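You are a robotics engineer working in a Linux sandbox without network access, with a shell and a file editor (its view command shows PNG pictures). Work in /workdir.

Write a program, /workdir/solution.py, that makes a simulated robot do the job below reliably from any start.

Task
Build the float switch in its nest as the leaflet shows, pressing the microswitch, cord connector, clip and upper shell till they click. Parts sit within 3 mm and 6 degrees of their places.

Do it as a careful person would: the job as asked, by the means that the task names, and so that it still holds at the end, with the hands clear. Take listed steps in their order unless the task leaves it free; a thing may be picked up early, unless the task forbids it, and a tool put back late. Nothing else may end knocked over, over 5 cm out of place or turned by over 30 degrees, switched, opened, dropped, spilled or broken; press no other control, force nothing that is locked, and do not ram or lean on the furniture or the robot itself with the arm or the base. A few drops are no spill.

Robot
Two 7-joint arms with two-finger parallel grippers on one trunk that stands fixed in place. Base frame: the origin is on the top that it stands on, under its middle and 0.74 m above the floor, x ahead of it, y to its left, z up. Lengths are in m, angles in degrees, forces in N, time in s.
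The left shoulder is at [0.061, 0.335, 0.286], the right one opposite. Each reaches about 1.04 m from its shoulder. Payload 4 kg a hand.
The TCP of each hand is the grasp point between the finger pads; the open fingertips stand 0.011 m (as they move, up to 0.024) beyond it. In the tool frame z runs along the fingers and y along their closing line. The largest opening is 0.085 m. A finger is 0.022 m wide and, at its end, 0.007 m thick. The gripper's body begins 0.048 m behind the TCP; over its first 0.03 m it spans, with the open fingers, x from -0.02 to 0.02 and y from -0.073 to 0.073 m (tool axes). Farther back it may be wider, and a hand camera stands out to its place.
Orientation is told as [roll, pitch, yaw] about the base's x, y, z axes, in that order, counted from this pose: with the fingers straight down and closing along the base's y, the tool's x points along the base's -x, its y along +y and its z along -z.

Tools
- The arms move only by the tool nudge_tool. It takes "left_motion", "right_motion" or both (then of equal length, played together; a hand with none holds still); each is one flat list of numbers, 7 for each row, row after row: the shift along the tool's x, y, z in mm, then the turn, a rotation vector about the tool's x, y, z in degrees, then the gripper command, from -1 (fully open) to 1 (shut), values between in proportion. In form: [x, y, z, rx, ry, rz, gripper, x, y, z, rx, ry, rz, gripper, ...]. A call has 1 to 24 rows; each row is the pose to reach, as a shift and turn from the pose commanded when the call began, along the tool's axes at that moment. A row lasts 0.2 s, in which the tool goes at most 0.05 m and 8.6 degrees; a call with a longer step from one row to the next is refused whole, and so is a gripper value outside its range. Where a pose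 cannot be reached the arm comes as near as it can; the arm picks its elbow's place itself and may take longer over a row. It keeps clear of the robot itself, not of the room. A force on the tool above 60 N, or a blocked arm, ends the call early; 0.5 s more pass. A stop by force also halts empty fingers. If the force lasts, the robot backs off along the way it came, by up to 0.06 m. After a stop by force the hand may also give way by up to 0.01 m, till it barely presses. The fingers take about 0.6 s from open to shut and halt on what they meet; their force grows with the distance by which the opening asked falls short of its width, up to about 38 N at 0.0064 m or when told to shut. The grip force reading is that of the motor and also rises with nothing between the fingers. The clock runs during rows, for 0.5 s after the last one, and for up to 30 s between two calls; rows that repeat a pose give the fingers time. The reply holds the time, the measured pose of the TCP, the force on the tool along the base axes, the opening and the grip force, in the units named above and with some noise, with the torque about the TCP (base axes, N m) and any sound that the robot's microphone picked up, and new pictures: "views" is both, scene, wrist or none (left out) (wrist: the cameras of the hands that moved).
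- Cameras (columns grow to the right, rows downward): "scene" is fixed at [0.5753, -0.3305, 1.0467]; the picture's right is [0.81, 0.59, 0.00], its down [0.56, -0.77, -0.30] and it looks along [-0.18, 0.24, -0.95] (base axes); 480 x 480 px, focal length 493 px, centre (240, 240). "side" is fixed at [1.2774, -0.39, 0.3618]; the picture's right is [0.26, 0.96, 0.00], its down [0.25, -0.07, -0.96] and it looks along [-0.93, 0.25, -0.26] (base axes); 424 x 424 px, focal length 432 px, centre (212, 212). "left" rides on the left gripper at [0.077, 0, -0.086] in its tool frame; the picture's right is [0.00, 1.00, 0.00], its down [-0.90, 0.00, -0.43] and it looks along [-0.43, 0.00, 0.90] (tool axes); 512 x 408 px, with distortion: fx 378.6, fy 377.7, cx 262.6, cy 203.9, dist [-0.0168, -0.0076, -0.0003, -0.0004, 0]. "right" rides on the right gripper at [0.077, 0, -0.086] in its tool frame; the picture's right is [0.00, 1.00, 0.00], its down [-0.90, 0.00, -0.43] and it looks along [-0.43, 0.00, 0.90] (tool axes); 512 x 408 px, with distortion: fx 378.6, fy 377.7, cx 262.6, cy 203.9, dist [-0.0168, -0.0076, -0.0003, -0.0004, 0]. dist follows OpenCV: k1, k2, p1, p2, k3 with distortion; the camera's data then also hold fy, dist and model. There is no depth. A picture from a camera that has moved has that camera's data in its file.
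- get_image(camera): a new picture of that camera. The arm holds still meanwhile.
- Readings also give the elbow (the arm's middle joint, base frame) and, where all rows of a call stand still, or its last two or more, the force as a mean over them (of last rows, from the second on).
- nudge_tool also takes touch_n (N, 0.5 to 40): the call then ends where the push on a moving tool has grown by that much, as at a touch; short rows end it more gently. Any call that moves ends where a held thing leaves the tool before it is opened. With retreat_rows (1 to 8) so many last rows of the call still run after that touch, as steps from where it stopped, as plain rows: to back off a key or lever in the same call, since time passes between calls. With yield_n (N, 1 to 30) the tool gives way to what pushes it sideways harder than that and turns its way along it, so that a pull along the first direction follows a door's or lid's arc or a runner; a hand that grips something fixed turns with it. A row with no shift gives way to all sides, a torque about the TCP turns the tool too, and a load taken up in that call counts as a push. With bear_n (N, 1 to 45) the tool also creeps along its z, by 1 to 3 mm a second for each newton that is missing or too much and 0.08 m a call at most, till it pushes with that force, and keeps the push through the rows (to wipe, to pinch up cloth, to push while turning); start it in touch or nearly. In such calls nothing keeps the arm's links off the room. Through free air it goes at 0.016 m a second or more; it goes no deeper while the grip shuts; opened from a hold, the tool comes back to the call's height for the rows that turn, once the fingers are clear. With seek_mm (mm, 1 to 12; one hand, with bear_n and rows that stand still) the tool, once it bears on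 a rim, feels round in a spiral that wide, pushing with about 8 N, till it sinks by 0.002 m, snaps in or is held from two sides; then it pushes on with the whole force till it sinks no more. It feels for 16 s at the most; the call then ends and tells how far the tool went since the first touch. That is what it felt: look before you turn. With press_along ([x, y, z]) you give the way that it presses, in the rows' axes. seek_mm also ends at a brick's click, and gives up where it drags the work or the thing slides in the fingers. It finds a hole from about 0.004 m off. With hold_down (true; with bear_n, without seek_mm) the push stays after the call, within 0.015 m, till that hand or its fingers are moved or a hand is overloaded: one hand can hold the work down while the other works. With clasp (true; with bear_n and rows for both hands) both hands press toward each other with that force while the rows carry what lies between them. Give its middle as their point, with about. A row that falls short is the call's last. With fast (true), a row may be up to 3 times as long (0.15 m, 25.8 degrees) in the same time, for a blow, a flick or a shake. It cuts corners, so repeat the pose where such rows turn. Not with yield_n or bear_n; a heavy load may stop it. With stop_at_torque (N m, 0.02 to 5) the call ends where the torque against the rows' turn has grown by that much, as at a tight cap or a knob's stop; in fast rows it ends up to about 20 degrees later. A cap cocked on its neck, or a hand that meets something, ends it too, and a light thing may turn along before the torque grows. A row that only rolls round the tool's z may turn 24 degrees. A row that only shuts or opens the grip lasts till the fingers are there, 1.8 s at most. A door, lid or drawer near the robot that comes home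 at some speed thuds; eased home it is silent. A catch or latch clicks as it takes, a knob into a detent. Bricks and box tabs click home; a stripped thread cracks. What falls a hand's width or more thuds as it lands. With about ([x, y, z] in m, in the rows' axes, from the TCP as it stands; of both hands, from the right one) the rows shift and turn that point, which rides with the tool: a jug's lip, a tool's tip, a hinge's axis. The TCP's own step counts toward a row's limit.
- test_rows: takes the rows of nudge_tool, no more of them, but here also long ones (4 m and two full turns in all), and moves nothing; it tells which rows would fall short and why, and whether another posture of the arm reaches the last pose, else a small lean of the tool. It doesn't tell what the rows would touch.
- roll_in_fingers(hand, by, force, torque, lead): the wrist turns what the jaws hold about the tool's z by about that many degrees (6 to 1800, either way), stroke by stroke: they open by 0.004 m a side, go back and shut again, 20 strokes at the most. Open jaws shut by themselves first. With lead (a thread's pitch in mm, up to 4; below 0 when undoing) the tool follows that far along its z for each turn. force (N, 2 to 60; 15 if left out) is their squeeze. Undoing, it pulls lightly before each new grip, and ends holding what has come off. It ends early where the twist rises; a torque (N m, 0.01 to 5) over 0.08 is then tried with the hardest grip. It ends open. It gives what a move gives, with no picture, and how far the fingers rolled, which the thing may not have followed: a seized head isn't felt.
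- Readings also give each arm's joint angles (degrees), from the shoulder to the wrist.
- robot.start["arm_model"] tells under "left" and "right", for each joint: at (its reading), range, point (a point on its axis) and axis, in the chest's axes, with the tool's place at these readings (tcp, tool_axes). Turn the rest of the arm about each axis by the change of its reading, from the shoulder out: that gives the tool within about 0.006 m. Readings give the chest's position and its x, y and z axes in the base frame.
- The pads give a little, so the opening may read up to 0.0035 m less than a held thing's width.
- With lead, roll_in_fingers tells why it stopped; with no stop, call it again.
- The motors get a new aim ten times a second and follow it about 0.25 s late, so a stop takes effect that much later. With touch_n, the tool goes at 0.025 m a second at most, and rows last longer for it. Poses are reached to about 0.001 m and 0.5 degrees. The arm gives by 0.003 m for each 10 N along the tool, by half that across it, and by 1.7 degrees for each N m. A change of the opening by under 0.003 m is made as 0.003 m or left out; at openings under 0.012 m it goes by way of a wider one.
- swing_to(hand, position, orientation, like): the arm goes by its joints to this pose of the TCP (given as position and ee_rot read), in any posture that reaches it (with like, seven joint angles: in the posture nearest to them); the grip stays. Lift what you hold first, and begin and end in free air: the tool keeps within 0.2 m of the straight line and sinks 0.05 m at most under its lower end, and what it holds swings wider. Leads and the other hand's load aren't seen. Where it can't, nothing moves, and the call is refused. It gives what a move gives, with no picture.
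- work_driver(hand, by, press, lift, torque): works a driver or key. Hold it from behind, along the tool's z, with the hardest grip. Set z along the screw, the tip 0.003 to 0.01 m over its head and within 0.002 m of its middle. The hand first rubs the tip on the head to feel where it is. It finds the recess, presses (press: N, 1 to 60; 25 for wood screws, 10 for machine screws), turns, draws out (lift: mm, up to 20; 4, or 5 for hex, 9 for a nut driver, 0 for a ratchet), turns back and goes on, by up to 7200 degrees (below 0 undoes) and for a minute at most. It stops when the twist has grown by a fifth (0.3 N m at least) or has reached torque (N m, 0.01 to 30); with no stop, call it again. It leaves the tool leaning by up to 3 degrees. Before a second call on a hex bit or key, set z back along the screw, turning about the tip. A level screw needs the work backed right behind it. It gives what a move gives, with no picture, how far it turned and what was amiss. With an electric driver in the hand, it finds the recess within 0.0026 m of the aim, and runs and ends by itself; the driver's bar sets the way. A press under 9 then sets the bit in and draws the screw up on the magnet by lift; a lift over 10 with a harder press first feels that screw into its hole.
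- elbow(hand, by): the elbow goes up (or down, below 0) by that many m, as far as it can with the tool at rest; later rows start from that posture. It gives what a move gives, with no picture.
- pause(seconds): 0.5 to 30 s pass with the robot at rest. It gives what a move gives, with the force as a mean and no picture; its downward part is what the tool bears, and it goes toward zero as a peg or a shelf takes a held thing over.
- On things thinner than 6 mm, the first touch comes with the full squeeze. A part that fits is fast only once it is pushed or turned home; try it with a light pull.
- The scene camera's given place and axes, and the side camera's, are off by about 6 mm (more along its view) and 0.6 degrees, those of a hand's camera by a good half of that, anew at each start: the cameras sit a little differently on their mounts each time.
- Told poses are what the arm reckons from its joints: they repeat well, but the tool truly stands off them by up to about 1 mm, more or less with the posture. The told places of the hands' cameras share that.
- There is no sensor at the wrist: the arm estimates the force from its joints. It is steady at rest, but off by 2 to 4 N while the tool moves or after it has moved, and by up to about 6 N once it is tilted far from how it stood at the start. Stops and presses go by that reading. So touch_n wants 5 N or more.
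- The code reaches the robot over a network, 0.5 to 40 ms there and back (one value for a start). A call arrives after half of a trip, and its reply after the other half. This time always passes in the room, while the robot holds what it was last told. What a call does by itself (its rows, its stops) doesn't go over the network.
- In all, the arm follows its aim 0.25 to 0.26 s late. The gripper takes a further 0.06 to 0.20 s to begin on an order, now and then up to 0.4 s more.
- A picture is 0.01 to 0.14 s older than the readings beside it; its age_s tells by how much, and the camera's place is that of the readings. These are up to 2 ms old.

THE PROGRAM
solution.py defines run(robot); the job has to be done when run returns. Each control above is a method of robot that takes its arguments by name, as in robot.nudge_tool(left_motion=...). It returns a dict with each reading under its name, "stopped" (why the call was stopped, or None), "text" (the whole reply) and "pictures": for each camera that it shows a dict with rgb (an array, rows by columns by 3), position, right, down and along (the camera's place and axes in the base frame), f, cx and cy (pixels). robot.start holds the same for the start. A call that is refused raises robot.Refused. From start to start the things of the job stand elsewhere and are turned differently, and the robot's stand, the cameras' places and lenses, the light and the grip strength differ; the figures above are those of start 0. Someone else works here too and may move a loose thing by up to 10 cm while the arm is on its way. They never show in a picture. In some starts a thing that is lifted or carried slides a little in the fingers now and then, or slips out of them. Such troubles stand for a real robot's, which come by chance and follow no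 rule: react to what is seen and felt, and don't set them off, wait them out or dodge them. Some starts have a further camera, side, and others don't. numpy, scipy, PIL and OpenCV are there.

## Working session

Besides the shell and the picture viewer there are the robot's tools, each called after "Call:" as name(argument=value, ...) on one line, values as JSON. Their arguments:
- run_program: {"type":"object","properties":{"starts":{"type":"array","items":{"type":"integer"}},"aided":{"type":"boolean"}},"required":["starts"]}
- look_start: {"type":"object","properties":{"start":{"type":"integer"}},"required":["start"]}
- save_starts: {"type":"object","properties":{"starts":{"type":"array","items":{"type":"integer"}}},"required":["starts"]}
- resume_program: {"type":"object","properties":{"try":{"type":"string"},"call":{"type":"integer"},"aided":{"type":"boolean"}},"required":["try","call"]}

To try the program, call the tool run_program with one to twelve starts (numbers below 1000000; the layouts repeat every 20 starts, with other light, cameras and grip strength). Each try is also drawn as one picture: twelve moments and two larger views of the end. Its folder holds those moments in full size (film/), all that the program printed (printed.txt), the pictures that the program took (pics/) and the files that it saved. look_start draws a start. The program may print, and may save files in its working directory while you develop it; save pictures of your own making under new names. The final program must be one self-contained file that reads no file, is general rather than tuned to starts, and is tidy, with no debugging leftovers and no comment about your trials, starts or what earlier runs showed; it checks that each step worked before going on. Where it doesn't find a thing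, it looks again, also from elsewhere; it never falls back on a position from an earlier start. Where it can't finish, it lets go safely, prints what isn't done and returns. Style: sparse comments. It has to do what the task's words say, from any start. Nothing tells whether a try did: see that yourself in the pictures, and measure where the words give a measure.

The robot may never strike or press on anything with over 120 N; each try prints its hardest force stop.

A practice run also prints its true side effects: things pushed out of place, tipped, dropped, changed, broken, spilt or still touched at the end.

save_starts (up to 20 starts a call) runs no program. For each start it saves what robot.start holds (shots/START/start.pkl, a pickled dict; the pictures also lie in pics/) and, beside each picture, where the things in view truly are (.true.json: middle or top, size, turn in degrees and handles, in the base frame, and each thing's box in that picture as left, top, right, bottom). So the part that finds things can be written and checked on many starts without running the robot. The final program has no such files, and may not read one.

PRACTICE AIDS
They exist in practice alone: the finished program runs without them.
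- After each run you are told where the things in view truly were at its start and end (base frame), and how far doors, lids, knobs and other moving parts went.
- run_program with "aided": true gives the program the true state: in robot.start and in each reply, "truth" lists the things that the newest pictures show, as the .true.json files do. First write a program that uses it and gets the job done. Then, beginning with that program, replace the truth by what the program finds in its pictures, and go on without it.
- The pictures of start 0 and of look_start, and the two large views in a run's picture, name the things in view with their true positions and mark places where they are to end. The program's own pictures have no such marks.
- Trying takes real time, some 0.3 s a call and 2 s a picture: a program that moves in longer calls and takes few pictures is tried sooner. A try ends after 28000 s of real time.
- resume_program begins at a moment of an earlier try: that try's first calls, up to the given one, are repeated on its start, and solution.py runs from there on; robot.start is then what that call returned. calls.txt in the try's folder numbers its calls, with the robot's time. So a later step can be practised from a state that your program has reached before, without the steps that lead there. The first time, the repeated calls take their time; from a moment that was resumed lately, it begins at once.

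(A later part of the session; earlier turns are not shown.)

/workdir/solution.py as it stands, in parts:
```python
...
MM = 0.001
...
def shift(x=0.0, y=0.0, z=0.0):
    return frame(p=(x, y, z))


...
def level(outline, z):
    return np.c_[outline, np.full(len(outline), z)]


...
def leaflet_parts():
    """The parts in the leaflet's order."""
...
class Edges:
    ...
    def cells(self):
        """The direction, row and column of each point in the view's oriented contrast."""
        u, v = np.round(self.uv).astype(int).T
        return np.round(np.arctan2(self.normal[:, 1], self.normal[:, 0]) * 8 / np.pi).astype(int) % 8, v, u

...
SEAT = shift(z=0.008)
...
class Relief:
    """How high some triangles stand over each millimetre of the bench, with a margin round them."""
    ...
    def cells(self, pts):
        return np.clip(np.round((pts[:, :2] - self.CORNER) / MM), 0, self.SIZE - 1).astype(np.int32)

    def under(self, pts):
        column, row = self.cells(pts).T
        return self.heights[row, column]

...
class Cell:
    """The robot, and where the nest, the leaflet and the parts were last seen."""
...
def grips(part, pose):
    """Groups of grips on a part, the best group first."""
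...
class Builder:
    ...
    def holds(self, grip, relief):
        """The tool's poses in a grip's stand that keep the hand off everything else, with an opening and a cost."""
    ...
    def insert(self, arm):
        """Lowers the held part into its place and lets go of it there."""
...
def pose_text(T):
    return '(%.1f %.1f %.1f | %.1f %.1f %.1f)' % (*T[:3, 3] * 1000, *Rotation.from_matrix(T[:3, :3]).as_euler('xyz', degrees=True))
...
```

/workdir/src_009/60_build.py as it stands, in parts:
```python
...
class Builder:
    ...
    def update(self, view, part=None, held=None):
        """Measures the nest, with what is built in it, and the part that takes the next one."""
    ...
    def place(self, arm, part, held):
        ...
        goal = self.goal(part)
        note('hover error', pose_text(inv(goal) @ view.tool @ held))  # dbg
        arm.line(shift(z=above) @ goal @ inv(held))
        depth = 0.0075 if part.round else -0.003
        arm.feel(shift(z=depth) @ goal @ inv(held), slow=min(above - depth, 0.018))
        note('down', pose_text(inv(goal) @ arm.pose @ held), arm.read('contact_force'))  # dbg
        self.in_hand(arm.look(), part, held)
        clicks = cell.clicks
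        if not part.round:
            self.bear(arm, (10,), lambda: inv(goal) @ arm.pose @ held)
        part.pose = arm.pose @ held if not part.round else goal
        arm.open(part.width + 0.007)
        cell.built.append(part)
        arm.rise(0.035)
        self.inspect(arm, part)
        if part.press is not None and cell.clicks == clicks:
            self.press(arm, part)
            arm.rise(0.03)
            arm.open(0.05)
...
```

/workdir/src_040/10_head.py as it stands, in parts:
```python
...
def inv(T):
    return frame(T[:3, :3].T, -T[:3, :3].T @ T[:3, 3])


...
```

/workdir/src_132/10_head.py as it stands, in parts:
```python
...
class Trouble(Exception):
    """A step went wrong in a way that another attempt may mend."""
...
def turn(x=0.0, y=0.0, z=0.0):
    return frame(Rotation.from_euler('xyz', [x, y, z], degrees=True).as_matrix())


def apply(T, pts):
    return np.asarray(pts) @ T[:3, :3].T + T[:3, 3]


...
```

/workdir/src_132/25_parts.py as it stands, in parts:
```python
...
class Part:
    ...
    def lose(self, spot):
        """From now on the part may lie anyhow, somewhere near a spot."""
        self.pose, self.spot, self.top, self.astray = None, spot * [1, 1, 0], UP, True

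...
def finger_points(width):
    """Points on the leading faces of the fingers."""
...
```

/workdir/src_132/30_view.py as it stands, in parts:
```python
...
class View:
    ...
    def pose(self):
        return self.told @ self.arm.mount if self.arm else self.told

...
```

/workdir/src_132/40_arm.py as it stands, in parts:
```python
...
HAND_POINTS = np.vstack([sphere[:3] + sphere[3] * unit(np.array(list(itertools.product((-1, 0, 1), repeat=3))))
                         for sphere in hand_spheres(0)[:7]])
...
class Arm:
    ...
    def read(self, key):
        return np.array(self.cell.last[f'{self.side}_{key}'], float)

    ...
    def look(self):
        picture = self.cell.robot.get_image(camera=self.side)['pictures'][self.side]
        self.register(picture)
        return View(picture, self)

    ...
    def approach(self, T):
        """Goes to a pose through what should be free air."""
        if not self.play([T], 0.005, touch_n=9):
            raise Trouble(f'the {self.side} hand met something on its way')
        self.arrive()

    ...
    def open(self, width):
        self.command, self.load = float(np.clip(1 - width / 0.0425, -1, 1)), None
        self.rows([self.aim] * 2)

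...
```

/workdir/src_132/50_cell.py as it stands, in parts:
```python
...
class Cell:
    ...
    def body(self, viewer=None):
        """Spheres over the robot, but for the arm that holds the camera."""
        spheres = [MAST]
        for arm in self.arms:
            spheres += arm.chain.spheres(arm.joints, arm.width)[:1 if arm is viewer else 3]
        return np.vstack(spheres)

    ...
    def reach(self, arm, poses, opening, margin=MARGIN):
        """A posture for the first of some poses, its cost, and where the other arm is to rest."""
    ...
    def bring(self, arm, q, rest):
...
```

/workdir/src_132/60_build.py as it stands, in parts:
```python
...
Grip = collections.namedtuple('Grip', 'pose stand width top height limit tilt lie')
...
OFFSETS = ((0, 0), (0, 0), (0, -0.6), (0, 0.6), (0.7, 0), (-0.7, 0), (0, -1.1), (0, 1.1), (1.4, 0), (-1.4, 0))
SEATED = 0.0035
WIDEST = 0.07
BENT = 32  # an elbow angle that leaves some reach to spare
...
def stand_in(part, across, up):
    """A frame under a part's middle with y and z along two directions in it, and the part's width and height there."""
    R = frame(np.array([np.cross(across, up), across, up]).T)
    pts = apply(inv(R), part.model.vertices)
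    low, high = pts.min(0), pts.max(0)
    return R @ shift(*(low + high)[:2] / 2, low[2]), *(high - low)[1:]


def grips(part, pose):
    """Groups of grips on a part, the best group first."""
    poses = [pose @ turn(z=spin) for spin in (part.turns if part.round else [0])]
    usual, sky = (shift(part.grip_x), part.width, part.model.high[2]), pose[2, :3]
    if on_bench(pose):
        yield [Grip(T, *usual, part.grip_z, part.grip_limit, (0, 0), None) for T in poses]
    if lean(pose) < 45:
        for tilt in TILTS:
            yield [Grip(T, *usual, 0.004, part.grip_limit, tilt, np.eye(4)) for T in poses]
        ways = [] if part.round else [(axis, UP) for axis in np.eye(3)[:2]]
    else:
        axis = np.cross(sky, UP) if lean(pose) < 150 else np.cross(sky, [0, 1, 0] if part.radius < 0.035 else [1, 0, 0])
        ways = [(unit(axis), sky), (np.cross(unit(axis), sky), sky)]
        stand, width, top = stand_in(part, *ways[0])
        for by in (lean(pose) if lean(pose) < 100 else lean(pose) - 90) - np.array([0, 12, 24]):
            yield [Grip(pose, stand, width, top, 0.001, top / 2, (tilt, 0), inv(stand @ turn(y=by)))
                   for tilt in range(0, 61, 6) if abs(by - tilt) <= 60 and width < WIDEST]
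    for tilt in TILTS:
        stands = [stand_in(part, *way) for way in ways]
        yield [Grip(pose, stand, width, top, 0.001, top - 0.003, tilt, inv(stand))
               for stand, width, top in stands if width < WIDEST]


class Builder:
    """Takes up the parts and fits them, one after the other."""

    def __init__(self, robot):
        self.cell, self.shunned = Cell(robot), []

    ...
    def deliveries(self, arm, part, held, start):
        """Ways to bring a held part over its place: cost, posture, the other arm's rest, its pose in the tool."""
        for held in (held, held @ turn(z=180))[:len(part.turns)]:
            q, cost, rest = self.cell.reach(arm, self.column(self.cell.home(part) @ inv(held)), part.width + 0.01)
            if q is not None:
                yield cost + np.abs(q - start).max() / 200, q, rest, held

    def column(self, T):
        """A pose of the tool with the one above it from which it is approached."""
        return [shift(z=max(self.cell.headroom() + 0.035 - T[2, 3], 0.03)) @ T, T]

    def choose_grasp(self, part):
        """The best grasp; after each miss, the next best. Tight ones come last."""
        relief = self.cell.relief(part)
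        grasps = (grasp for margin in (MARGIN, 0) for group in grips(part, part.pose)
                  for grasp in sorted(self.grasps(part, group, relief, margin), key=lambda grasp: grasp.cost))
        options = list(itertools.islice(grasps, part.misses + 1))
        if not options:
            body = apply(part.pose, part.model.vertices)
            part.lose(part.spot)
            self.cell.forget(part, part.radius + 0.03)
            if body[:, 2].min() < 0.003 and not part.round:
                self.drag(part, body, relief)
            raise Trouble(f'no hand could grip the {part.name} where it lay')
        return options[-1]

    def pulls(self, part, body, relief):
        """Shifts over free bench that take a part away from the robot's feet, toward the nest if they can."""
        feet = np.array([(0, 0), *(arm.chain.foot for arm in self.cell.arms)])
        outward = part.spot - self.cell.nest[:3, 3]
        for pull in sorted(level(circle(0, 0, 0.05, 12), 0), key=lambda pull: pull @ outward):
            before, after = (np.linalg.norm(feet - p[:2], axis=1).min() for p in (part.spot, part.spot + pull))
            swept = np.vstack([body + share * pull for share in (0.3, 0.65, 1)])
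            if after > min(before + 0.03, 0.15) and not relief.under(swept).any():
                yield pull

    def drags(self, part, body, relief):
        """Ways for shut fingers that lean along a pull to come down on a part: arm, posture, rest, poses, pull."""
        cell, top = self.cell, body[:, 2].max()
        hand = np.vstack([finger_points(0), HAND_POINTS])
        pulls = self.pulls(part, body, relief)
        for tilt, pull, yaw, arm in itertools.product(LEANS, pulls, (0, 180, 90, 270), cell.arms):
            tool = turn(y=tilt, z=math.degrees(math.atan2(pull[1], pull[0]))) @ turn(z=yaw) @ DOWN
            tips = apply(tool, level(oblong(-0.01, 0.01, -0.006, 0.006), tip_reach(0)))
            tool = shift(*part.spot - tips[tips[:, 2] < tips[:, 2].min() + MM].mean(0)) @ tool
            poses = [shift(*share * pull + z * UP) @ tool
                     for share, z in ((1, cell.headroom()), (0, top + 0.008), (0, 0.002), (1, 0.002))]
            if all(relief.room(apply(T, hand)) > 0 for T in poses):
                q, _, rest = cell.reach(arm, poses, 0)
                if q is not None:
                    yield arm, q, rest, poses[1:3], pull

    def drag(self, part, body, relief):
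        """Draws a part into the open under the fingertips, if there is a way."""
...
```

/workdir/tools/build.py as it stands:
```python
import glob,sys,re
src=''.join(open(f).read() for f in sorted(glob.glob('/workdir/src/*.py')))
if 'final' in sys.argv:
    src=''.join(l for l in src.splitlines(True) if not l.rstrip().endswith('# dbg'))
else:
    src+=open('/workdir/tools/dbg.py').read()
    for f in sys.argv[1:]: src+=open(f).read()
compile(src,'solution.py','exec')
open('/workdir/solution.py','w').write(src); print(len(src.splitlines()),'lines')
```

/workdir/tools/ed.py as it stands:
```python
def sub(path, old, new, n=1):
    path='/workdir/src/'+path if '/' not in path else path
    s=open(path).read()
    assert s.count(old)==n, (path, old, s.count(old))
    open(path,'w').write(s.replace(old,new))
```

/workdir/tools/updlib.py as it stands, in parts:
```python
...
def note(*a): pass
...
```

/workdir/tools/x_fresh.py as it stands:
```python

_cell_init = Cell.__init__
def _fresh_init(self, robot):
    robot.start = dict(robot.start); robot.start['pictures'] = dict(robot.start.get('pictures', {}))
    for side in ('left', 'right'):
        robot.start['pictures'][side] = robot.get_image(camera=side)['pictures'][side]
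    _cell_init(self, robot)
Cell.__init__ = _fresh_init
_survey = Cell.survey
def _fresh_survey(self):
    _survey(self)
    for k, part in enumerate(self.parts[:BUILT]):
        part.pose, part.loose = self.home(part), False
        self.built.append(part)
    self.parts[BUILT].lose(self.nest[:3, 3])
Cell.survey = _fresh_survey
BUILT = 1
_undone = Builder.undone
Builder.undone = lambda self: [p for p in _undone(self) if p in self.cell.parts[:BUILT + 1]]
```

Call:
resume_program(try="133_start402", call=66, aided=true)

```text
start 402: the program ran to its end; ended at 357 s after 132 calls; force stops 0; side effects: none; picture: runs/136_start402/film.png
truly, at the start (base frame, m): lower shell middle [0.35, -0.112, 0.009], turned -92.0 degrees; ball cage middle [0.387, 0.141, 0.008], turned -87.0 degrees; striker middle [0.209, 0.006, 0.01], turned -44.0 degrees; steel ball middle [0.564, 0.045, 0.01], turned -83.0 degrees; microswitch middle [0.273, -0.054, 0.005], turned 0.0 degrees; cord connector middle [0.524, 0.041, 0.008], turned -58.0 degrees; cage clip middle [0.723, 0.064, 0.008], turned -30.0 degrees; upper shell middle [0.7, -0.053, 0.014], turned 21.0 degrees; leaflet middle [0.498, 0.31, 0.133], turned -5.0 degrees
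truly, at the end (base frame, m): lower shell middle [0.502, -0.05, 0.017], turned 0.0 degrees; ball cage middle [0.387, 0.141, 0.008], turned -87.0 degrees; striker middle [0.209, 0.006, 0.01], turned -44.0 degrees; steel ball middle [0.564, 0.045, 0.01], turned -83.0 degrees; microswitch middle [0.524, -0.05, 0.023], turned 0.0 degrees; cord connector middle [0.524, 0.041, 0.008], turned -58.0 degrees; cage clip middle [0.723, 0.064, 0.008], turned -30.0 degrees; upper shell middle [0.7, -0.053, 0.014], turned 21.0 degrees
The float switch is built.
END sim time 357.0 calls 132 real 227
```

```bash
cd /workdir && cut -c1-230 runs/136_start402/notes.txt | sed -n 1,120p
```

```text
nest (500.9 -43.1 0.0 | 0.0 0.0 0.0) 0.89
leaflet (484.9 220.9 0.0 | 0.0 0.0 -5.0) 0.902
mount left [ 4.0711 -2.1576  0.6927] [-0.1139  0.0226 -0.2291] 0.721
mount left [ 4.0456 -1.978   1.0081] [-0.0234  0.0334 -0.2326] 0.702
mount left [ 4.1416 -2.123   0.8637] [-0.0773 -0.0068 -0.222 ] 0.713
mount left [ 4.1622 -1.641   1.4662] [ 0.105   0.0089 -0.0803] 0.667
nest (502.2 -49.7 0.2 | 0.0 -0.0 0.1) 0.629 [0.63, 0.34] left
spot lower shell None []
spot microswitch None [3.6, 5.7, 8.6]
spot cord connector [0.5215 0.042  0.    ] [0.2, 3.7, 6.4]
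spot ball cage [0.3859 0.1417 0.    ] [0.1, 2.5, 3.4]
spot striker [0.2061 0.0072 0.    ] [0.2, 14.3, 15.3]
spot steel ball [0.5629 0.0463 0.    ] [1.1, 3.2, 3.4]
spot clip [0.7178 0.0639 0.    ] [0.1]
spot upper shell [ 0.6979 -0.0523  0.    ] [0.4, 16.0]
mount right [-2.3475 -2.9628  0.22  ] [ 0.0563 -0.0406 -0.1771] 0.811
mount right [-2.456  -3.0654  0.0869] [ 0.03    0.0084 -0.2009] 0.794
mount right [-2.2403 -2.9147  0.5592] [ 0.0628 -0.0644 -0.0904] 0.773
mount right [-2.2398 -3.0454  0.3858] [ 0.0305 -0.0848 -0.14  ] 0.778
nest (503.0 -50.5 -0.6 | -0.0 0.0 0.0) 0.615 [0.61, 0.34] right
===== microswitch 119.8 26
guesses microswitch [4.74, 4.56, 4.24, 4.22, 4.21, 4.13, 4.05, 4.03]
astray microswitch score 12.938 share 0.686 [489.4 -50.7  20.1] yaw 124.256 lean 9.141 TRUE c(491.0 -52.0 20.0) yaw 124.0 tilt 168 z [0.012, 0.028]
print [-0.11303909587472225, -0.1203968668615057, 0, 0]
astray took 11.717 views 26 28
grasp (0, 0) False right width 0.028 lie 170.859
track (489.5 -50.5 25.2 | -177.3 8.9 124.5) 0.732
track (489.5 -50.5 25.3 | -177.2 9.2 124.1) 0.712
gripped (489.3 -50.4 25.3 | -177.1 9.4 123.3) 0.614 width 0.028 in hand (-0.0 0.1 0.3 | 0.3 0.1 0.6)
set down at (450.2 50.5 12.0 | -177.4 8.8 -179.6)
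   [nudge_tool t=159.0] stopped in row 16 (right hand): the force on the tool changed by as much as was asked; the commanded pose now lies on the row's line, as far along as the tool got
nest moved (-0.2 -0.5 0.1 | 0.0 -0.0 0.0) 0.83 / lower shell (-0.0 0.2 0.0 | -0.0 0.0 -0.0) 0.77
built lower shell (-0.3 0.1 0.5 | -0.6 0.4 0.0) 0.781 TRUE c(-0.8 1.0 8.9) yaw -0 tilt 0 z [0.008, 0.025]
===== microswitch 163.0 45
guesses microswitch [5.32, 5.12, 4.49, 4.2, 3.93, 3.67, 3.61, 3.57]
astray microswitch score 11.952 share 0.7 [454.6  49.7   5. ] yaw -178.846 lean 0.127 TRUE c(456.0 50.0 5.0) yaw -179.0 tilt 180 z [0.0, 0.011]
print [-0.1223400126308638, -0.1172109386053237, 0, 0]
astray took 6.445 views 47 49
grasp (30, 0) False right width 0.022 lie 90.13
track (455.5 49.7 10.2 | -179.9 -0.2 -178.7) 0.793
track (455.1 49.6 10.4 | -180.0 -0.0 -179.1) 0.84
gripped (455.2 49.4 10.4 | -179.9 -0.1 -178.7) 0.408 width 0.018 in hand (0.1 0.2 0.1 | -0.1 -0.1 -0.3)
set down at (469.1 73.5 13.9 | 90.1 -0.0 90.2)
===== microswitch 211.5 66
guesses microswitch [4.35, 4.33, 4.04, 3.98, 3.94, 3.93, 3.81, 3.79]
astray microswitch score 9.929 share 0.659 [475.   77.1  13.1] yaw 90.356 lean 89.996 TRUE c(475.0 75.0 14.0) yaw 90.0 tilt 90 z [0.0, 0.028]
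print [0, 0.20830986095096082, -0.06783831527258309, 0]
astray took 3.861 views 69 71
recognise cord connector 0.541 (523.2 41.5 0.0 | 0.0 0.0 -57.2) colour 0.054
grasp (42, 0) False left width 0.022 lie 0.0
track (469.2 76.4 12.8 | 90.6 -0.0 90.5) 0.814
track (468.8 76.4 13.5 | 90.1 -0.1 90.3) 0.833
gripped (469.1 76.7 13.5 | 90.0 -0.0 89.8) 0.257 width 0.018 in hand (0.0 0.4 0.2 | -0.0 -0.5 0.0)
set down at (450.2 73.5 0.0 | 0.0 0.0 90.0)
   [nudge_tool t=284.8] stopped in row 18 (left hand): the force on the tool changed by as much as was asked; the commanded pose now lies on the row's line, as far along as the tool got
===== microswitch 285.9 94
nest moved (0.4 0.2 0.3 | -0.0 -0.0 -0.2) 0.73 / lower shell (-0.1 0.3 -0.0 | -0.0 -0.0 0.1) 0.78
built microswitch (0.0 0.0 0.0 | 0.0 0.0 -0.0) 0.0 TRUE c(-52.6 124.6 -3.4) yaw 90 tilt 0 z [0.0, 0.011]
askew (1.0 -2.0 3.3 | -20.0 -20.0 -20.0) 0.0
guesses microswitch [5.51, 5.45, 4.76, 4.34, 4.28, 4.26, 4.21, 4.14]
astray microswitch score 13.459 share 0.736 [451.3  74.8   5. ] yaw 89.919 lean 0.129 TRUE c(451.0 74.0 5.0) yaw 90.0 tilt 0 z [0.0, 0.011]
print [0.4116792227041438, 0.008103034244300977, 0, 0]
astray took 4.168 views 98 100
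grasp (0, 0) True right width 0.028 lie None
track (451.3 74.1 -0.1 | -0.0 -0.1 89.8) 0.738
track (451.4 73.9 -0.1 | -0.0 -0.1 90.1) 0.728
gripped (451.9 74.2 -0.1 | -0.0 -0.2 89.7) 0.761 width 0.028 in hand (0.3 0.0 -0.0 | -0.0 -0.0 -0.4)
in hand (-0.7 -0.1 -1.0 | -0.0 -0.1 -0.0) kept 0.738 free 0.762 px 0.32 0.028
in hand (-1.0 -0.0 -1.7 | 0.0 -1.3 0.0) kept 0.595 free 0.717 px 0.845 0.028
nest moved (-0.1 -0.1 -0.4 | 0.0 -0.0 0.1) 0.77 / lower shell (0.3 0.3 0.0 | -0.0 0.0 0.0) 0.73
hover error (-0.1 -0.3 41.8 | -0.1 -0.1 -0.0)
in hand (-0.1 -0.0 -0.8 | 0.1 -2.3 0.0) kept 0.586 free 0.695 px 0.937 0.028
nest moved (-0.3 0.0 0.0 | 0.0 -0.0 0.0) 0.70 / lower shell (0.3 0.2 0.0 | 0.0 0.0 0.0) 0.61
hover error (-0.1 0.1 9.8 | -0.1 -0.1 -0.0)
in hand (-0.6 -0.1 -1.1 | 0.0 1.0 0.0) kept 0.57 free 0.715 px 1.169 0.028
down (-0.0 0.1 1.0 | -0.0 -0.1 -0.1) [-0.1 -0.1  2.3] proud 1.041
nest moved (-0.0 0.0 -0.2 | 0.0 -0.0 0.0) 0.75 / lower shell (0.3 0.2 0.0 | -0.0 0.0 0.1) 0.67
built microswitch (0.2 0.1 0.8 | 0.2 0.6 0.2) 0.729 TRUE c(22.1 0.8 17.2) yaw 0 tilt 0 z [0.019, 0.03]
press touch (-0.0 -0.2 -0.9 | 0.2 0.4 -0.0) [1.4 0.9 7.1]
push 0.01 [ 0.9  0.4 16. ] (-0.1 -0.1 -0.7 | 0.3 0.7 -0.0)
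push 0.013 [ 1.3  0.  20.3] (-0.5 -0.2 -0.7 | 0.4 1.0 0.1)
push 0.016 [ 1.6  0.9 23.6] (-0.8 -0.2 -0.6 | 0.6 1.1 -0.0)
   [nudge_tool t=348.2] heard: snap
push 0.019 [ 1.6 -0.1 28. ] (-0.5 -0.2 0.2 | 0.6 1.2 0.1)
ALL DONE
END sim time 357.0 calls 132 real 227
```

```bash
cd /workdir && python3 - <<'EOF'
exec(open('tools/ed.py').read())
sub('60_build.py', """               for stand, width, top in stands if width < WIDEST]


class Builder""", """               for stand, width, top in stands if width < WIDEST]
    if part.small and apply(pose, part.model.vertices)[:, 2].min() > 0.003:
        # Between the shell's walls there may be room only for a grip across the corners.
        stands = [stand_in(part, turn(z=yaw)[:3, 1] @ pose[:3, :3], sky) for yaw in range(0, 180, 10)]
        yield [Grip(pose, stand, width, top, 0.001, top - 0.002, (0, 0), inv(stand)) for stand, width, top in stands]


class Builder""")
EOF
python3 tools/build.py tools/x_fresh.py
```

```text
2129 lines
```

Call:
resume_program(try="133_start402", call=79, aided=true)

```text
start 402: the program ran to its end; ended at 387 s after 129 calls; force stops 1, the hardest at 60 N; side effects: none; picture: runs/137_start402/film.png
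truly, at the start (base frame, m): lower shell middle [0.35, -0.112, 0.009], turned -92.0 degrees; ball cage middle [0.387, 0.141, 0.008], turned -87.0 degrees; striker middle [0.209, 0.006, 0.01], turned -44.0 degrees; steel ball middle [0.564, 0.045, 0.01], turned -83.0 degrees; microswitch middle [0.273, -0.054, 0.005], turned 0.0 degrees; cord connector middle [0.524, 0.041, 0.008], turned -58.0 degrees; cage clip middle [0.723, 0.064, 0.008], turned -30.0 degrees; upper shell middle [0.7, -0.053, 0.014], turned 21.0 degrees; leaflet middle [0.498, 0.31, 0.133], turned -5.0 degrees
truly, at the end (base frame, m): lower shell middle [0.503, -0.05, 0.017], turned 0.0 degrees; ball cage middle [0.387, 0.141, 0.008], turned -87.0 degrees; striker middle [0.209, 0.006, 0.01], turned -44.0 degrees; steel ball middle [0.564, 0.045, 0.01], turned -83.0 degrees; microswitch middle [0.525, -0.05, 0.023], turned 0.0 degrees; cord connector middle [0.524, 0.041, 0.008], turned -58.0 degrees; cage clip middle [0.723, 0.064, 0.008], turned -30.0 degrees; upper shell middle [0.7, -0.053, 0.014], turned 21.0 degrees
The float switch is built.
END sim time 387.3 calls 129 real 231
```

```bash
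cd /workdir && cut -c1-230 runs/137_start402/notes.txt | sed -n 20,60p; ls runs/137_start402 runs/137_start402/pics | tr '\n' ' ' | cut -c1-1500
```

```text
nest (503.3 -51.0 -0.8 | 0.0 -0.0 0.1) 0.613 [0.61, 0.31] right
===== microswitch 152.2 26
guesses microswitch [5.86, 5.73, 5.71, 5.6, 4.84, 4.34, 4.32, 4.15]
astray microswitch score 10.607 share 0.597 [494.2 -46.6  18.3] yaw 121.078 lean 1.316 TRUE c(495.0 -48.0 17.0) yaw 120.0 tilt 180 z [0.012, 0.023]
print [-0.10937584204517309, -0.11198084413451162, 0, 0]
astray took 13.516 views 26 28
grasp (16, 0) False right width 0.028 lie 178.684
track (494.6 -48.2 23.4 | 178.7 -0.3 120.2) 0.67
track (494.6 -48.5 23.3 | 179.0 -1.0 120.1) 0.684
gripped (494.7 -48.3 23.3 | 179.0 -1.1 120.7) 0.519 width 0.028 in hand (0.0 0.1 -0.2 | 0.1 0.3 -0.7)
set down at (455.0 50.2 10.6 | 178.7 0.2 -179.9)
nest moved (-0.2 0.3 -0.1 | 0.0 -0.0 -0.0) 0.78 / lower shell (0.2 0.4 0.0 | -0.0 0.0 -0.0) 0.70
built lower shell (0.7 0.4 0.9 | -0.1 -0.4 -0.1) 0.724 TRUE c(-1.1 0.7 9.1) yaw -0 tilt 0 z [0.008, 0.025]
===== microswitch 197.8 45
guesses microswitch [5.5, 5.44, 4.35, 4.01, 3.67, 3.66, 3.56, 3.56]
astray microswitch score 12.147 share 0.717 [453.6  50.8   4.7] yaw -179.065 lean 0.133 TRUE c(455.0 52.0 5.0) yaw -180.0 tilt 179 z [0.0, 0.011]
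print [-0.12032263237775323, -0.11155993725843533, 0, 0]
astray took 5.333 views 47 49
recognise cord connector 0.591 (524.3 40.6 -0.0 | -0.0 -0.0 -57.7) colour 1.035
grasp (30, 0) False right width 0.022 lie 90.139
track (454.5 50.4 9.8 | -179.9 -0.1 -179.4) 0.785
track (454.1 50.0 10.2 | -179.8 0.2 -179.6) 0.817
gripped (453.9 49.0 10.3 | -179.9 0.2 -179.6) 0.169 width 0.018 in hand (-0.0 -0.7 -0.1 | -0.3 -0.0 0.0)
set down at (425.1 49.5 13.9 | 90.1 -0.0 90.2)
===== microswitch 244.1 64
guesses microswitch [4.42, 4.38, 4.1, 4.08, 4.01, 4.0, 3.93, 3.88]
astray microswitch score 9.95 share 0.648 [431.8  52.8  13.1] yaw 90.474 lean 90.008 TRUE c(432.0 50.0 14.0) yaw 91.0 tilt 90 z [0.0, 0.028]
print [-0.06424974347041872, 0, 0, 0.1822321296346615]
astray took 5.427 views 67 69
grasp (42, 0) False left width 0.022 lie 0.0
track (425.9 51.7 13.0 | 90.4 0.0 90.7) 0.798
track (425.7 51.5 13.7 | 90.0 -0.1 90.9) 0.814
gripped (426.2 51.4 13.9 | 90.0 -0.1 90.5) 0.33 width 0.018 in hand (0.0 0.2 0.3 | -0.0 -0.5 0.2)
set down at (454.3 73.5 0.0 | 0.0 0.0 90.0)
   [nudge_tool t=314.8] stopped in row 16 (left hand): the force on the tool changed by as much as was asked; the commanded pose now lies on the row's line, as far along as the tool got
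===== microswitch 315.9 92
nest moved (0.2 0.1 -0.6 | -0.0 -0.0 0.4) 0.68 / lower shell (0.1 0.5 0.0 | -0.0 0.0 -0.5) 0.78
built microswitch (-0.0 0.0 0.0 | 0.0 0.0 0.0) 0.0 TRUE c(-48.5 125.9 -2.3) yaw 88 tilt 0 z [0.0, 0.011]
askew (1.0 -2.0 3.3 | -20.0 -20.0 -20.0) 0.0
guesses microswitch [5.7, 5.12, 5.07, 4.18, 4.16, 4.12, 4.11, 4.08]
astray microswitch score 13.305 share 0.73 [454.9  76.1   5.3] yaw 88.394 lean 0.133 TRUE c(454.0 75.0 5.0) yaw 88.0 tilt 0 z [0.0, 0.011]
runs/137_start402: calls.txt cases.pkl film film.png log.pkl notes.txt pics printed.txt solution.py  runs/137_start402/pics: 097_right.json 097_right.png 098_left.json 098_left.png 099_right.json 099_right.png 103_scene.json 103_scene.png 106_left.json 106_left.png 109_left.json 109_left.png 111_left.json 111_left.png 113_left.json 113_left.png 114_left.json 114_left.png 119_right.json 119_right.png 121_right.json 121_right.png 124_right.json 124_right.png 126_right.json 126_right.png 127_right.json 127_right.png 128_right.json 128_right.png 131_right.json 131_right.png 135_right.json 135_right.png 137_right.json 137_right.png 140_right.json 140_right.png 150_right.json 150_right.png 153_right.json 153_right.png 156_right.json 156_right.png 160_right.json 160_right.png 162_right.json 162_right.png 166_right.json 166_right.png 177_left.json 177_left.png 179_left.json 179_left.png 184_left.json 184_left.png 186_left.json 186_left.png 189_left.json 189_left.png 210_right.json 210_right.png 213_right.json 213_right.png 216_right.json 216_right.png 218_right.json 218_right.png 222_right.json 222_right.png 224_right.json 224_right.png 226_right.json 226_right.png 228_right.json 228_right.png 231_right.json 231_right.png 234_right.json 234_right.png 
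```

```bash
cd /workdir && python3 tools/build.py && cat > tools/t_bay.py <<'EOF'
import sys, types; sys.path.insert(0, '/workdir')
import solution as S
from solution import *
S.note = lambda *a: None
parts = leaflet_parts()
shell, sw = parts[0], parts[1]
shell.pose = SEAT.copy()
cell = types.SimpleNamespace(parts=parts, nest=np.eye(4))
relief = Cell.relief(cell, sw)
raw = Relief.__new__(Relief)
faces = shell.model.faces(shell.pose)
h = np.zeros((Relief.SIZE, Relief.SIZE), np.float32); tops = faces[..., 2].max(1)
for k in np.argsort(tops): cv2.fillConvexPoly(h, raw.cells(faces[k]), float(tops[k]))
raw.heights = h
rng = np.random.default_rng(0)
n = old = new = 0
foot = level(np.array([(x, y) for x in np.linspace(-7.85, 7.85, 9) for y in np.linspace(-13.85, 13.85, 15)] + [(-10.4, -2.9), (-10.4, 2.9), (12, 7.3), (12, -7.3)]), 0) * MM
b = Builder.__new__(Builder)
while n < 60:
    T = shift(rng.uniform(-0.04, 0.0), rng.uniform(-0.008, 0.008), 0.0119) @ turn(z=rng.uniform(0, 360))
    u = raw.under(apply(T, foot))
    if u.max() > 0.0125 or u.min() < 0.011: continue
    n += 1
    T = shift(z=rng.normal() * 0.0005) @ T
    if n % 2: T = T @ sw.flip
    groups = list(grips(sw, T))
    ok = [any(True for g in grp for _ in b.holds(g, relief)) for grp in groups]
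    old += any(ok[:-1]); new += any(ok)
    if not any(ok[:-1]): print(pose_text(T), 'corner', sum(1 for g in groups[-1] for _ in b.holds(g, relief)), flush=True)
print(n, old, new)
EOF
time python3 tools/t_bay.py
```

```text
2110 lines
(-23.0 -1.7 21.9 | 180.0 0.0 72.8) corner 0
(-8.7 -0.3 11.7 | 0.0 0.0 70.7) corner 6
(-25.0 0.2 21.7 | 180.0 0.0 84.4) corner 0
(-23.7 1.4 12.1 | 0.0 0.0 -110.9) corner 0
(-22.6 0.5 22.4 | -180.0 0.0 -114.9) corner 0
(-22.8 -0.1 21.7 | 180.0 0.0 102.6) corner 0
(-21.9 -1.0 11.8 | 0.0 0.0 75.6) corner 0
(-24.5 -2.3 22.3 | 180.0 0.0 86.7) corner 0
(-22.1 -2.7 11.3 | 0.0 0.0 79.7) corner 0
(-23.8 2.6 22.8 | -180.0 0.0 -105.9) corner 0
(-9.3 -1.5 12.2 | 0.0 0.0 65.0) corner 6
(-8.5 -3.5 22.2 | -180.0 0.0 -104.5) corner 4
(-22.7 2.2 11.3 | 0.0 0.0 -106.9) corner 0
(-24.0 1.4 21.4 | -180.0 0.0 -113.0) corner 0
(-8.3 1.5 11.5 | 0.0 0.0 113.1) corner 6
(-24.0 1.3 22.0 | -180.0 0.0 -80.6) corner 0
(-9.0 1.1 21.2 | -180.0 0.0 93.9) corner 6
(-18.8 0.6 11.9 | 0.0 0.0 -108.6) corner 0
(-19.6 0.9 11.7 | 0.0 0.0 -112.3) corner 0
(-12.0 -1.4 11.6 | 0.0 0.0 57.9) corner 4
(-10.9 1.7 22.8 | 180.0 0.0 -59.6) corner 6
(-25.6 -1.5 12.7 | 0.0 0.0 87.1) corner 0
(-9.6 -2.2 11.6 | 0.0 0.0 -107.3) corner 6
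(-21.8 0.5 21.9 | -180.0 0.0 -93.3) corner 0
(-22.0 0.6 11.1 | 0.0 0.0 -102.2) corner 0
(-22.3 -0.5 12.2 | 0.0 0.0 88.4) corner 0
(-10.2 2.6 11.8 | 0.0 0.0 -68.9) corner 6
60 33 42
real	0m28.293s
user	0m28.258s
sys	0m0.074s
```

```bash
cd /workdir && python3 - <<'EOF'
exec(open('tools/ed.py').read())
sub('60_build.py', """            if body[:, 2].min() < 0.003 and not part.round:
                self.drag(part, body, relief)
""", """            if not part.round:
                self.drag(part, body, relief)
""")
sub('60_build.py', """        \"\"\"Shifts over free bench that take a part away from the robot's feet, toward the nest if they can.\"\"\"
        feet = """, """        \"\"\"Shifts that take a part to the middle of the shell's bay, or over free bench away from the robot's feet.\"\"\"
        inward = apply(self.cell.nest, BAY) - part.spot
        if len(self.cell.built) == 1 and np.linalg.norm(inward) < 0.018:
            yield inward * [1, 1, 0]
        feet = """)
sub('60_build.py', """        cell, top = self.cell, body[:, 2].max()
        hand = np.vstack([finger_points(0), HAND_POINTS])
""", """        cell, top = self.cell, body[:, 2].max()
        low = 0.002 if body[:, 2].min() < 0.003 else top - 0.002
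        hand = np.vstack([finger_points(0), HAND_POINTS])
""")
sub('60_build.py', """(0, top + 0.008), (0, 0.002), (1, 0.002))]""", """(0, top + 0.008), (0, low), (1, low))]""")
sub('60_build.py', """SEATED = 0.0035
""", """BAY = (-0.015, 0, 0)
SEATED = 0.0035
""")
EOF
cat > tools/x_bay.py <<'EOF'

_insert = Builder.insert
_DROPS = collections.Counter()
def _dropping_insert(self, arm):
    cell, load, part = self.cell, arm.load, arm.load.part
    if _DROPS[part.name] >= 1 or part.name != 'microswitch':
        return _insert(self, arm)
    _DROPS[part.name] += 1
    rng = np.random.default_rng(int(abs(arm.pose[:2, 3].sum()) * 1e6))
    _, q, rest, load.pose = min(self.deliveries(arm, part, load.pose, arm.joints), key=lambda o: o[0])
    cell.bring(arm, q, rest)
    cell.update(arm.look())
    for _ in range(40):
        x = rng.choice([-24, -23, -21, -9, -11])
        T = cell.nest @ SEAT @ shift(x * MM, rng.uniform(-1, 1) * MM, 0.0105) @ turn(z=rng.choice([90, -90]) + rng.uniform(-22, 22))
        q, cost, rest = cell.reach(arm, self.column(T @ inv(load.pose)), 0.04)
        if q is not None:
            break
    cell.bring(arm, q, rest)
    arm.approach(T @ inv(load.pose))
    note('TEST DROP', part.name, pose_text(inv(cell.nest @ SEAT) @ T))
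    arm.open(load.width + 0.008)
    part.lose(apply(arm.pose, (0, 0, 0.02)))
    raise Trouble(f'TEST DROP of the {part.name}')
Builder.insert = _dropping_insert
_undone = Builder.undone
Builder.undone = lambda self: [p for p in _undone(self) if p in self.cell.parts[:2]]
EOF
python3 tools/build.py tools/x_bay.py; grep -n "def pulls" -A 14 src/60_build.py
```

```text
2142 lines
150:    def pulls(self, part, body, relief):
151-        """Shifts that take a part to the middle of the shell's bay, or over free bench away from the robot's feet."""
152-        inward = apply(self.cell.nest, BAY) - part.spot
153-        if len(self.cell.built) == 1 and np.linalg.norm(inward) < 0.018:
154-            yield inward * [1, 1, 0]
155-        feet = np.array([(0, 0), *(arm.chain.foot for arm in self.cell.arms)])
156-        outward = part.spot - self.cell.nest[:3, 3]
157-        for pull in sorted(level(circle(0, 0, 0.05, 12), 0), key=lambda pull: pull @ outward):
158-            before, after = (np.linalg.norm(feet - p[:2], axis=1).min() for p in (part.spot, part.spot + pull))
159-            swept = np.vstack([body + share * pull for share in (0.3, 0.65, 1)])
160-            if after > min(before + 0.03, 0.15) and not relief.under(swept).any():
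161-                yield pull
162-
163-    def drags(self, part, body, relief):
164-        """Ways for shut fingers that lean along a pull to come down on a part: arm, posture, rest, poses, pull."""
```

Call:
run_program(starts=[380,381,382,383,384,385,386,387], aided=true)

```text
start 380: the program ran to its end; ended at 436 s after 193 calls; force stops 0; side effects: none; picture: runs/138_start380/film.png
truly, at the start (base frame, m): lower shell middle [0.15, 0.067, 0.009], turned -81.0 degrees; ball cage middle [0.26, -0.038, 0.008], turned 13.0 degrees; striker middle [0.405, -0.215, 0.01], turned -114.0 degrees; steel ball middle [0.501, -0.2, 0.01], turned -26.0 degrees; microswitch middle [0.28, -0.171, 0.005], turned 154.0 degrees; cord connector middle [0.424, 0.046, 0.008], turned -91.0 degrees; cage clip middle [0.721, -0.03, 0.008], turned 28.0 degrees; upper shell middle [0.514, -0.35, 0.014], turned -64.0 degrees; leaflet middle [0.433, 0.254, 0.133], turned -5.0 degrees
truly, at the end (base frame, m): lower shell middle [0.452, -0.1, 0.017], turned 0.0 degrees; ball cage middle [0.26, -0.038, 0.008], turned 13.0 degrees; striker middle [0.405, -0.215, 0.01], turned -114.0 degrees; steel ball middle [0.501, -0.2, 0.01], turned -26.0 degrees; microswitch middle [0.474, -0.1, 0.023], turned 1.0 degrees; cord connector middle [0.424, 0.046, 0.008], turned -91.0 degrees; cage clip middle [0.721, -0.03, 0.008], turned 28.0 degrees; upper shell middle [0.514, -0.35, 0.014], turned -64.0 degrees
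Trouble: TEST DROP of the microswitch
Trouble: no hand could grip the microswitch where it lay
Trouble: the fingers did not close on the microswitch
Trouble: no hand could grip the microswitch where it lay
Trouble: no hand could grip the microswitch where it lay
Trouble: the microswitch slipped out of the fingers
The float switch is built.
END sim time 435.8 calls 193 real 489

start 381: the program ran to its end; ended at 190 s after 108 calls; force stops 0; side effects: none; picture: runs/138_start381/film.png
truly, at the start (base frame, m): lower shell middle [0.41, 0.081, 0.009], turned 147.0 degrees; ball cage middle [0.294, -0.182, 0.008], turned 87.0 degrees; striker middle [0.281, -0.077, 0.01], turned 38.0 degrees; steel ball middle [0.616, -0.081, 0.01], turned -126.0 degrees; microswitch middle [0.184, -0.176, 0.005], turned 151.0 degrees; cord connector middle [0.528, 0.001, 0.008], turned -111.0 degrees; cage clip middle [0.734, -0.087, 0.008], turned 59.0 degrees; upper shell middle [0.399, -0.247, 0.014], turned 166.0 degrees; leaflet middle [0.417, 0.258, 0.133], turned 3.0 degrees
truly, at the end (base frame, m): lower shell middle [0.452, -0.1, 0.017], turned 0.0 degrees; ball cage middle [0.294, -0.182, 0.008], turned 87.0 degrees; striker middle [0.281, -0.077, 0.01], turned 38.0 degrees; steel ball middle [0.616, -0.081, 0.01], turned -126.0 degrees; microswitch middle [0.475, -0.1, 0.023], turned 0.0 degrees; cord connector middle [0.528, 0.001, 0.008], turned -111.0 degrees; cage clip middle [0.734, -0.087, 0.008], turned 59.0 degrees; upper shell middle [0.399, -0.247, 0.014], turned 166.0 degrees
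Trouble: the lower shell is not as it was seen
Trouble: the microswitch slipped out of the fingers
The float switch is built.
END sim time 189.8 calls 108 real 208

start 382: the program ran to its end; ended at 245 s after 136 calls; force stops 0; side effects: none; picture: runs/138_start382/film.png
truly, at the start (base frame, m): lower shell middle [0.35, -0.112, 0.009], turned -92.0 degrees; ball cage middle [0.387, 0.141, 0.008], turned -87.0 degrees; striker middle [0.209, 0.006, 0.01], turned -44.0 degrees; steel ball middle [0.564, 0.045, 0.01], turned -83.0 degrees; microswitch middle [0.273, -0.054, 0.005], turned 0.0 degrees; cord connector middle [0.524, 0.041, 0.008], turned -58.0 degrees; cage clip middle [0.723, 0.064, 0.008], turned -30.0 degrees; upper shell middle [0.7, -0.053, 0.014], turned 21.0 degrees; leaflet middle [0.498, 0.31, 0.133], turned -5.0 degrees
truly, at the end (base frame, m): lower shell middle [0.503, -0.05, 0.017], turned 0.0 degrees; ball cage middle [0.387, 0.141, 0.008], turned -87.0 degrees; striker middle [0.209, 0.006, 0.01], turned -44.0 degrees; steel ball middle [0.564, 0.045, 0.01], turned -83.0 degrees; microswitch middle [0.525, -0.05, 0.023], turned 0.0 degrees; cord connector middle [0.524, 0.041, 0.008], turned -58.0 degrees; cage clip middle [0.723, 0.064, 0.008], turned -30.0 degrees; upper shell middle [0.7, -0.053, 0.014], turned 21.0 degrees
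Trouble: TEST DROP of the microswitch
Trouble: the microswitch is not as it was seen
The float switch is built.
END sim time 245.2 calls 136 real 300

start 383: the program ran to its end; ended at 247 s after 128 calls; force stops 0; side effects: none; picture: runs/138_start383/film.png
truly, at the start (base frame, m): lower shell middle [0.366, -0.175, 0.009], turned -130.0 degrees; ball cage middle [0.321, -0.013, 0.008], turned -74.0 degrees; striker middle [0.319, 0.103, 0.01], turned -34.0 degrees; steel ball middle [0.739, 0.13, 0.01], turned -36.0 degrees; microswitch middle [0.38, -0.06, 0.005], turned 35.0 degrees; cord connector middle [0.524, -0.183, 0.008], turned 55.0 degrees; cage clip middle [0.537, 0.112, 0.008], turned 80.0 degrees; upper shell middle [0.639, 0.064, 0.014], turned 91.0 degrees; leaflet middle [0.592, 0.299, 0.133], turned -4.0 degrees
truly, at the end (base frame, m): lower shell middle [0.502, -0.05, 0.017], turned 0.0 degrees; ball cage middle [0.321, -0.013, 0.008], turned -74.0 degrees; striker middle [0.319, 0.103, 0.01], turned -34.0 degrees; steel ball middle [0.739, 0.13, 0.01], turned -36.0 degrees; microswitch middle [0.524, -0.05, 0.023], turned 0.0 degrees; cord connector middle [0.524, -0.183, 0.008], turned 55.0 degrees; cage clip middle [0.537, 0.112, 0.008], turned 80.0 degrees; upper shell middle [0.639, 0.064, 0.014], turned 91.0 degrees
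Trouble: TEST DROP of the microswitch
The float switch is built.
END sim time 247.2 calls 128 real 311

start 384: the program ran to its end; ended at 323 s after 153 calls; force stops 0; side effects: none; picture: runs/138_start384/film.png
truly, at the start (base frame, m): lower shell middle [0.324, -0.122, 0.009], turned -131.0 degrees; ball cage middle [0.33, 0.086, 0.008], turned 59.0 degrees; striker middle [0.371, -0.033, 0.01], turned -122.0 degrees; steel ball middle [0.641, -0.205, 0.01], turned -66.0 degrees; microswitch middle [0.496, -0.166, 0.005], turned 162.0 degrees; cord connector middle [0.553, -0.14, 0.008], turned 41.0 degrees; cage clip middle [0.668, 0.073, 0.008], turned 80.0 degrees; upper shell middle [0.414, 0.084, 0.014], turned -93.0 degrees; leaflet middle [0.404, 0.276, 0.133], turned -6.0 degrees
truly, at the end (base frame, m): lower shell middle [0.502, -0.05, 0.017], turned 0.0 degrees; ball cage middle [0.33, 0.086, 0.008], turned 59.0 degrees; striker middle [0.371, -0.033, 0.01], turned -122.0 degrees; steel ball middle [0.641, -0.205, 0.01], turned -66.0 degrees; microswitch middle [0.525, -0.05, 0.023], turned 0.0 degrees; cord connector middle [0.553, -0.14, 0.008], turned 41.0 degrees; cage clip middle [0.668, 0.073, 0.008], turned 80.0 degrees; upper shell middle [0.414, 0.084, 0.014], turned -93.0 degrees
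Trouble: TEST DROP of the microswitch
Trouble: no hand could grip the microswitch where it lay
Trouble: no hand could grip the microswitch where it lay
The float switch is built.
END sim time 323.0 calls 153 real 381

start 385: the program ran to its end; ended at 269 s after 144 calls; force stops 0; side effects: none; picture: runs/138_start385/film.png
truly, at the start (base frame, m): lower shell middle [0.007, -0.187, 0.009], turned 12.0 degrees; ball cage middle [0.406, -0.355, 0.008], turned 54.0 degrees; striker middle [0.128, -0.214, 0.01], turned 89.0 degrees; steel ball middle [0.228, -0.368, 0.01], turned -153.0 degrees; microswitch middle [0.268, -0.091, 0.005], turned -126.0 degrees; cord connector middle [0.501, -0.311, 0.008], turned 19.0 degrees; cage clip middle [0.365, -0.154, 0.008], turned 108.0 degrees; upper shell middle [0.296, -0.534, 0.014], turned 110.0 degrees; leaflet middle [0.544, -0.04, 0.133], turned -53.0 degrees
truly, at the end (base frame, m): lower shell middle [0.284, -0.284, 0.017], turned -45.0 degrees; ball cage middle [0.406, -0.355, 0.008], turned 54.0 degrees; striker middle [0.128, -0.214, 0.01], turned 89.0 degrees; steel ball middle [0.228, -0.368, 0.01], turned -153.0 degrees; microswitch middle [0.3, -0.3, 0.023], turned -44.0 degrees; cord connector middle [0.501, -0.311, 0.008], turned 19.0 degrees; cage clip middle [0.365, -0.154, 0.008], turned 108.0 degrees; upper shell middle [0.296, -0.534, 0.014], turned 110.0 degrees
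Trouble: TEST DROP of the microswitch
Trouble: no hand could grip the microswitch where it lay
The float switch is built.
END sim time 268.7 calls 144 real 328

start 386: the program ran to its end; ended at 229 s after 127 calls; force stops 0; side effects: none; picture: runs/138_start386/film.png
truly, at the start (base frame, m): lower shell middle [0.236, 0.009, 0.009], turned -178.0 degrees; ball cage middle [0.338, -0.026, 0.008], turned -172.0 degrees; striker middle [0.258, -0.158, 0.01], turned -166.0 degrees; steel ball middle [0.606, 0.062, 0.01], turned -115.0 degrees; microswitch middle [0.328, 0.138, 0.005], turned 106.0 degrees; cord connector middle [0.605, -0.143, 0.008], turned -152.0 degrees; cage clip middle [0.399, -0.219, 0.008], turned 163.0 degrees; upper shell middle [0.809, -0.122, 0.014], turned -49.0 degrees; leaflet middle [0.594, 0.275, 0.133], turned 19.0 degrees
truly, at the end (base frame, m): lower shell middle [0.502, -0.05, 0.017], turned 0.0 degrees; ball cage middle [0.338, -0.026, 0.008], turned -172.0 degrees; striker middle [0.258, -0.158, 0.01], turned -166.0 degrees; steel ball middle [0.606, 0.062, 0.01], turned -115.0 degrees; microswitch middle [0.524, -0.05, 0.023], turned 0.0 degrees; cord connector middle [0.605, -0.143, 0.008], turned -152.0 degrees; cage clip middle [0.399, -0.219, 0.008], turned 163.0 degrees; upper shell middle [0.809, -0.122, 0.014], turned -49.0 degrees
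Trouble: TEST DROP of the microswitch
The float switch is built.
END sim time 228.9 calls 127 real 280

start 387: the program ran to its end; ended at 335 s after 163 calls; force stops 0; side effects: none; picture: runs/138_start387/film.png
truly, at the start (base frame, m): lower shell middle [0.163, 0.049, 0.009], turned 22.0 degrees; ball cage middle [0.17, -0.044, 0.008], turned 35.0 degrees; striker middle [0.189, -0.11, 0.01], turned 60.0 degrees; steel ball middle [0.422, 0.036, 0.01], turned 55.0 degrees; microswitch middle [0.099, 0.134, 0.005], turned -166.0 degrees; cord connector middle [0.385, -0.237, 0.008], turned -70.0 degrees; cage clip middle [0.121, -0.172, 0.008], turned 24.0 degrees; upper shell middle [0.435, -0.084, 0.014], turned -114.0 degrees; leaflet middle [0.639, -0.073, 0.133], turned -87.0 degrees
truly, at the end (base frame, m): lower shell middle [0.3, -0.052, 0.017], turned -90.0 degrees; ball cage middle [0.17, -0.044, 0.008], turned 35.0 degrees; striker middle [0.189, -0.11, 0.01], turned 60.0 degrees; steel ball middle [0.422, 0.036, 0.01], turned 55.0 degrees; microswitch middle [0.3, -0.074, 0.023], turned -90.0 degrees; cord connector middle [0.385, -0.237, 0.008], turned -70.0 degrees; cage clip middle [0.121, -0.172, 0.008], turned 24.0 degrees; upper shell middle [0.435, -0.084, 0.014], turned -114.0 degrees
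Trouble: TEST DROP of the microswitch
Trouble: no hand could grip the microswitch where it lay
Trouble: no hand could grip the microswitch where it lay
The float switch is built.
END sim time 335.3 calls 163 real 392
```

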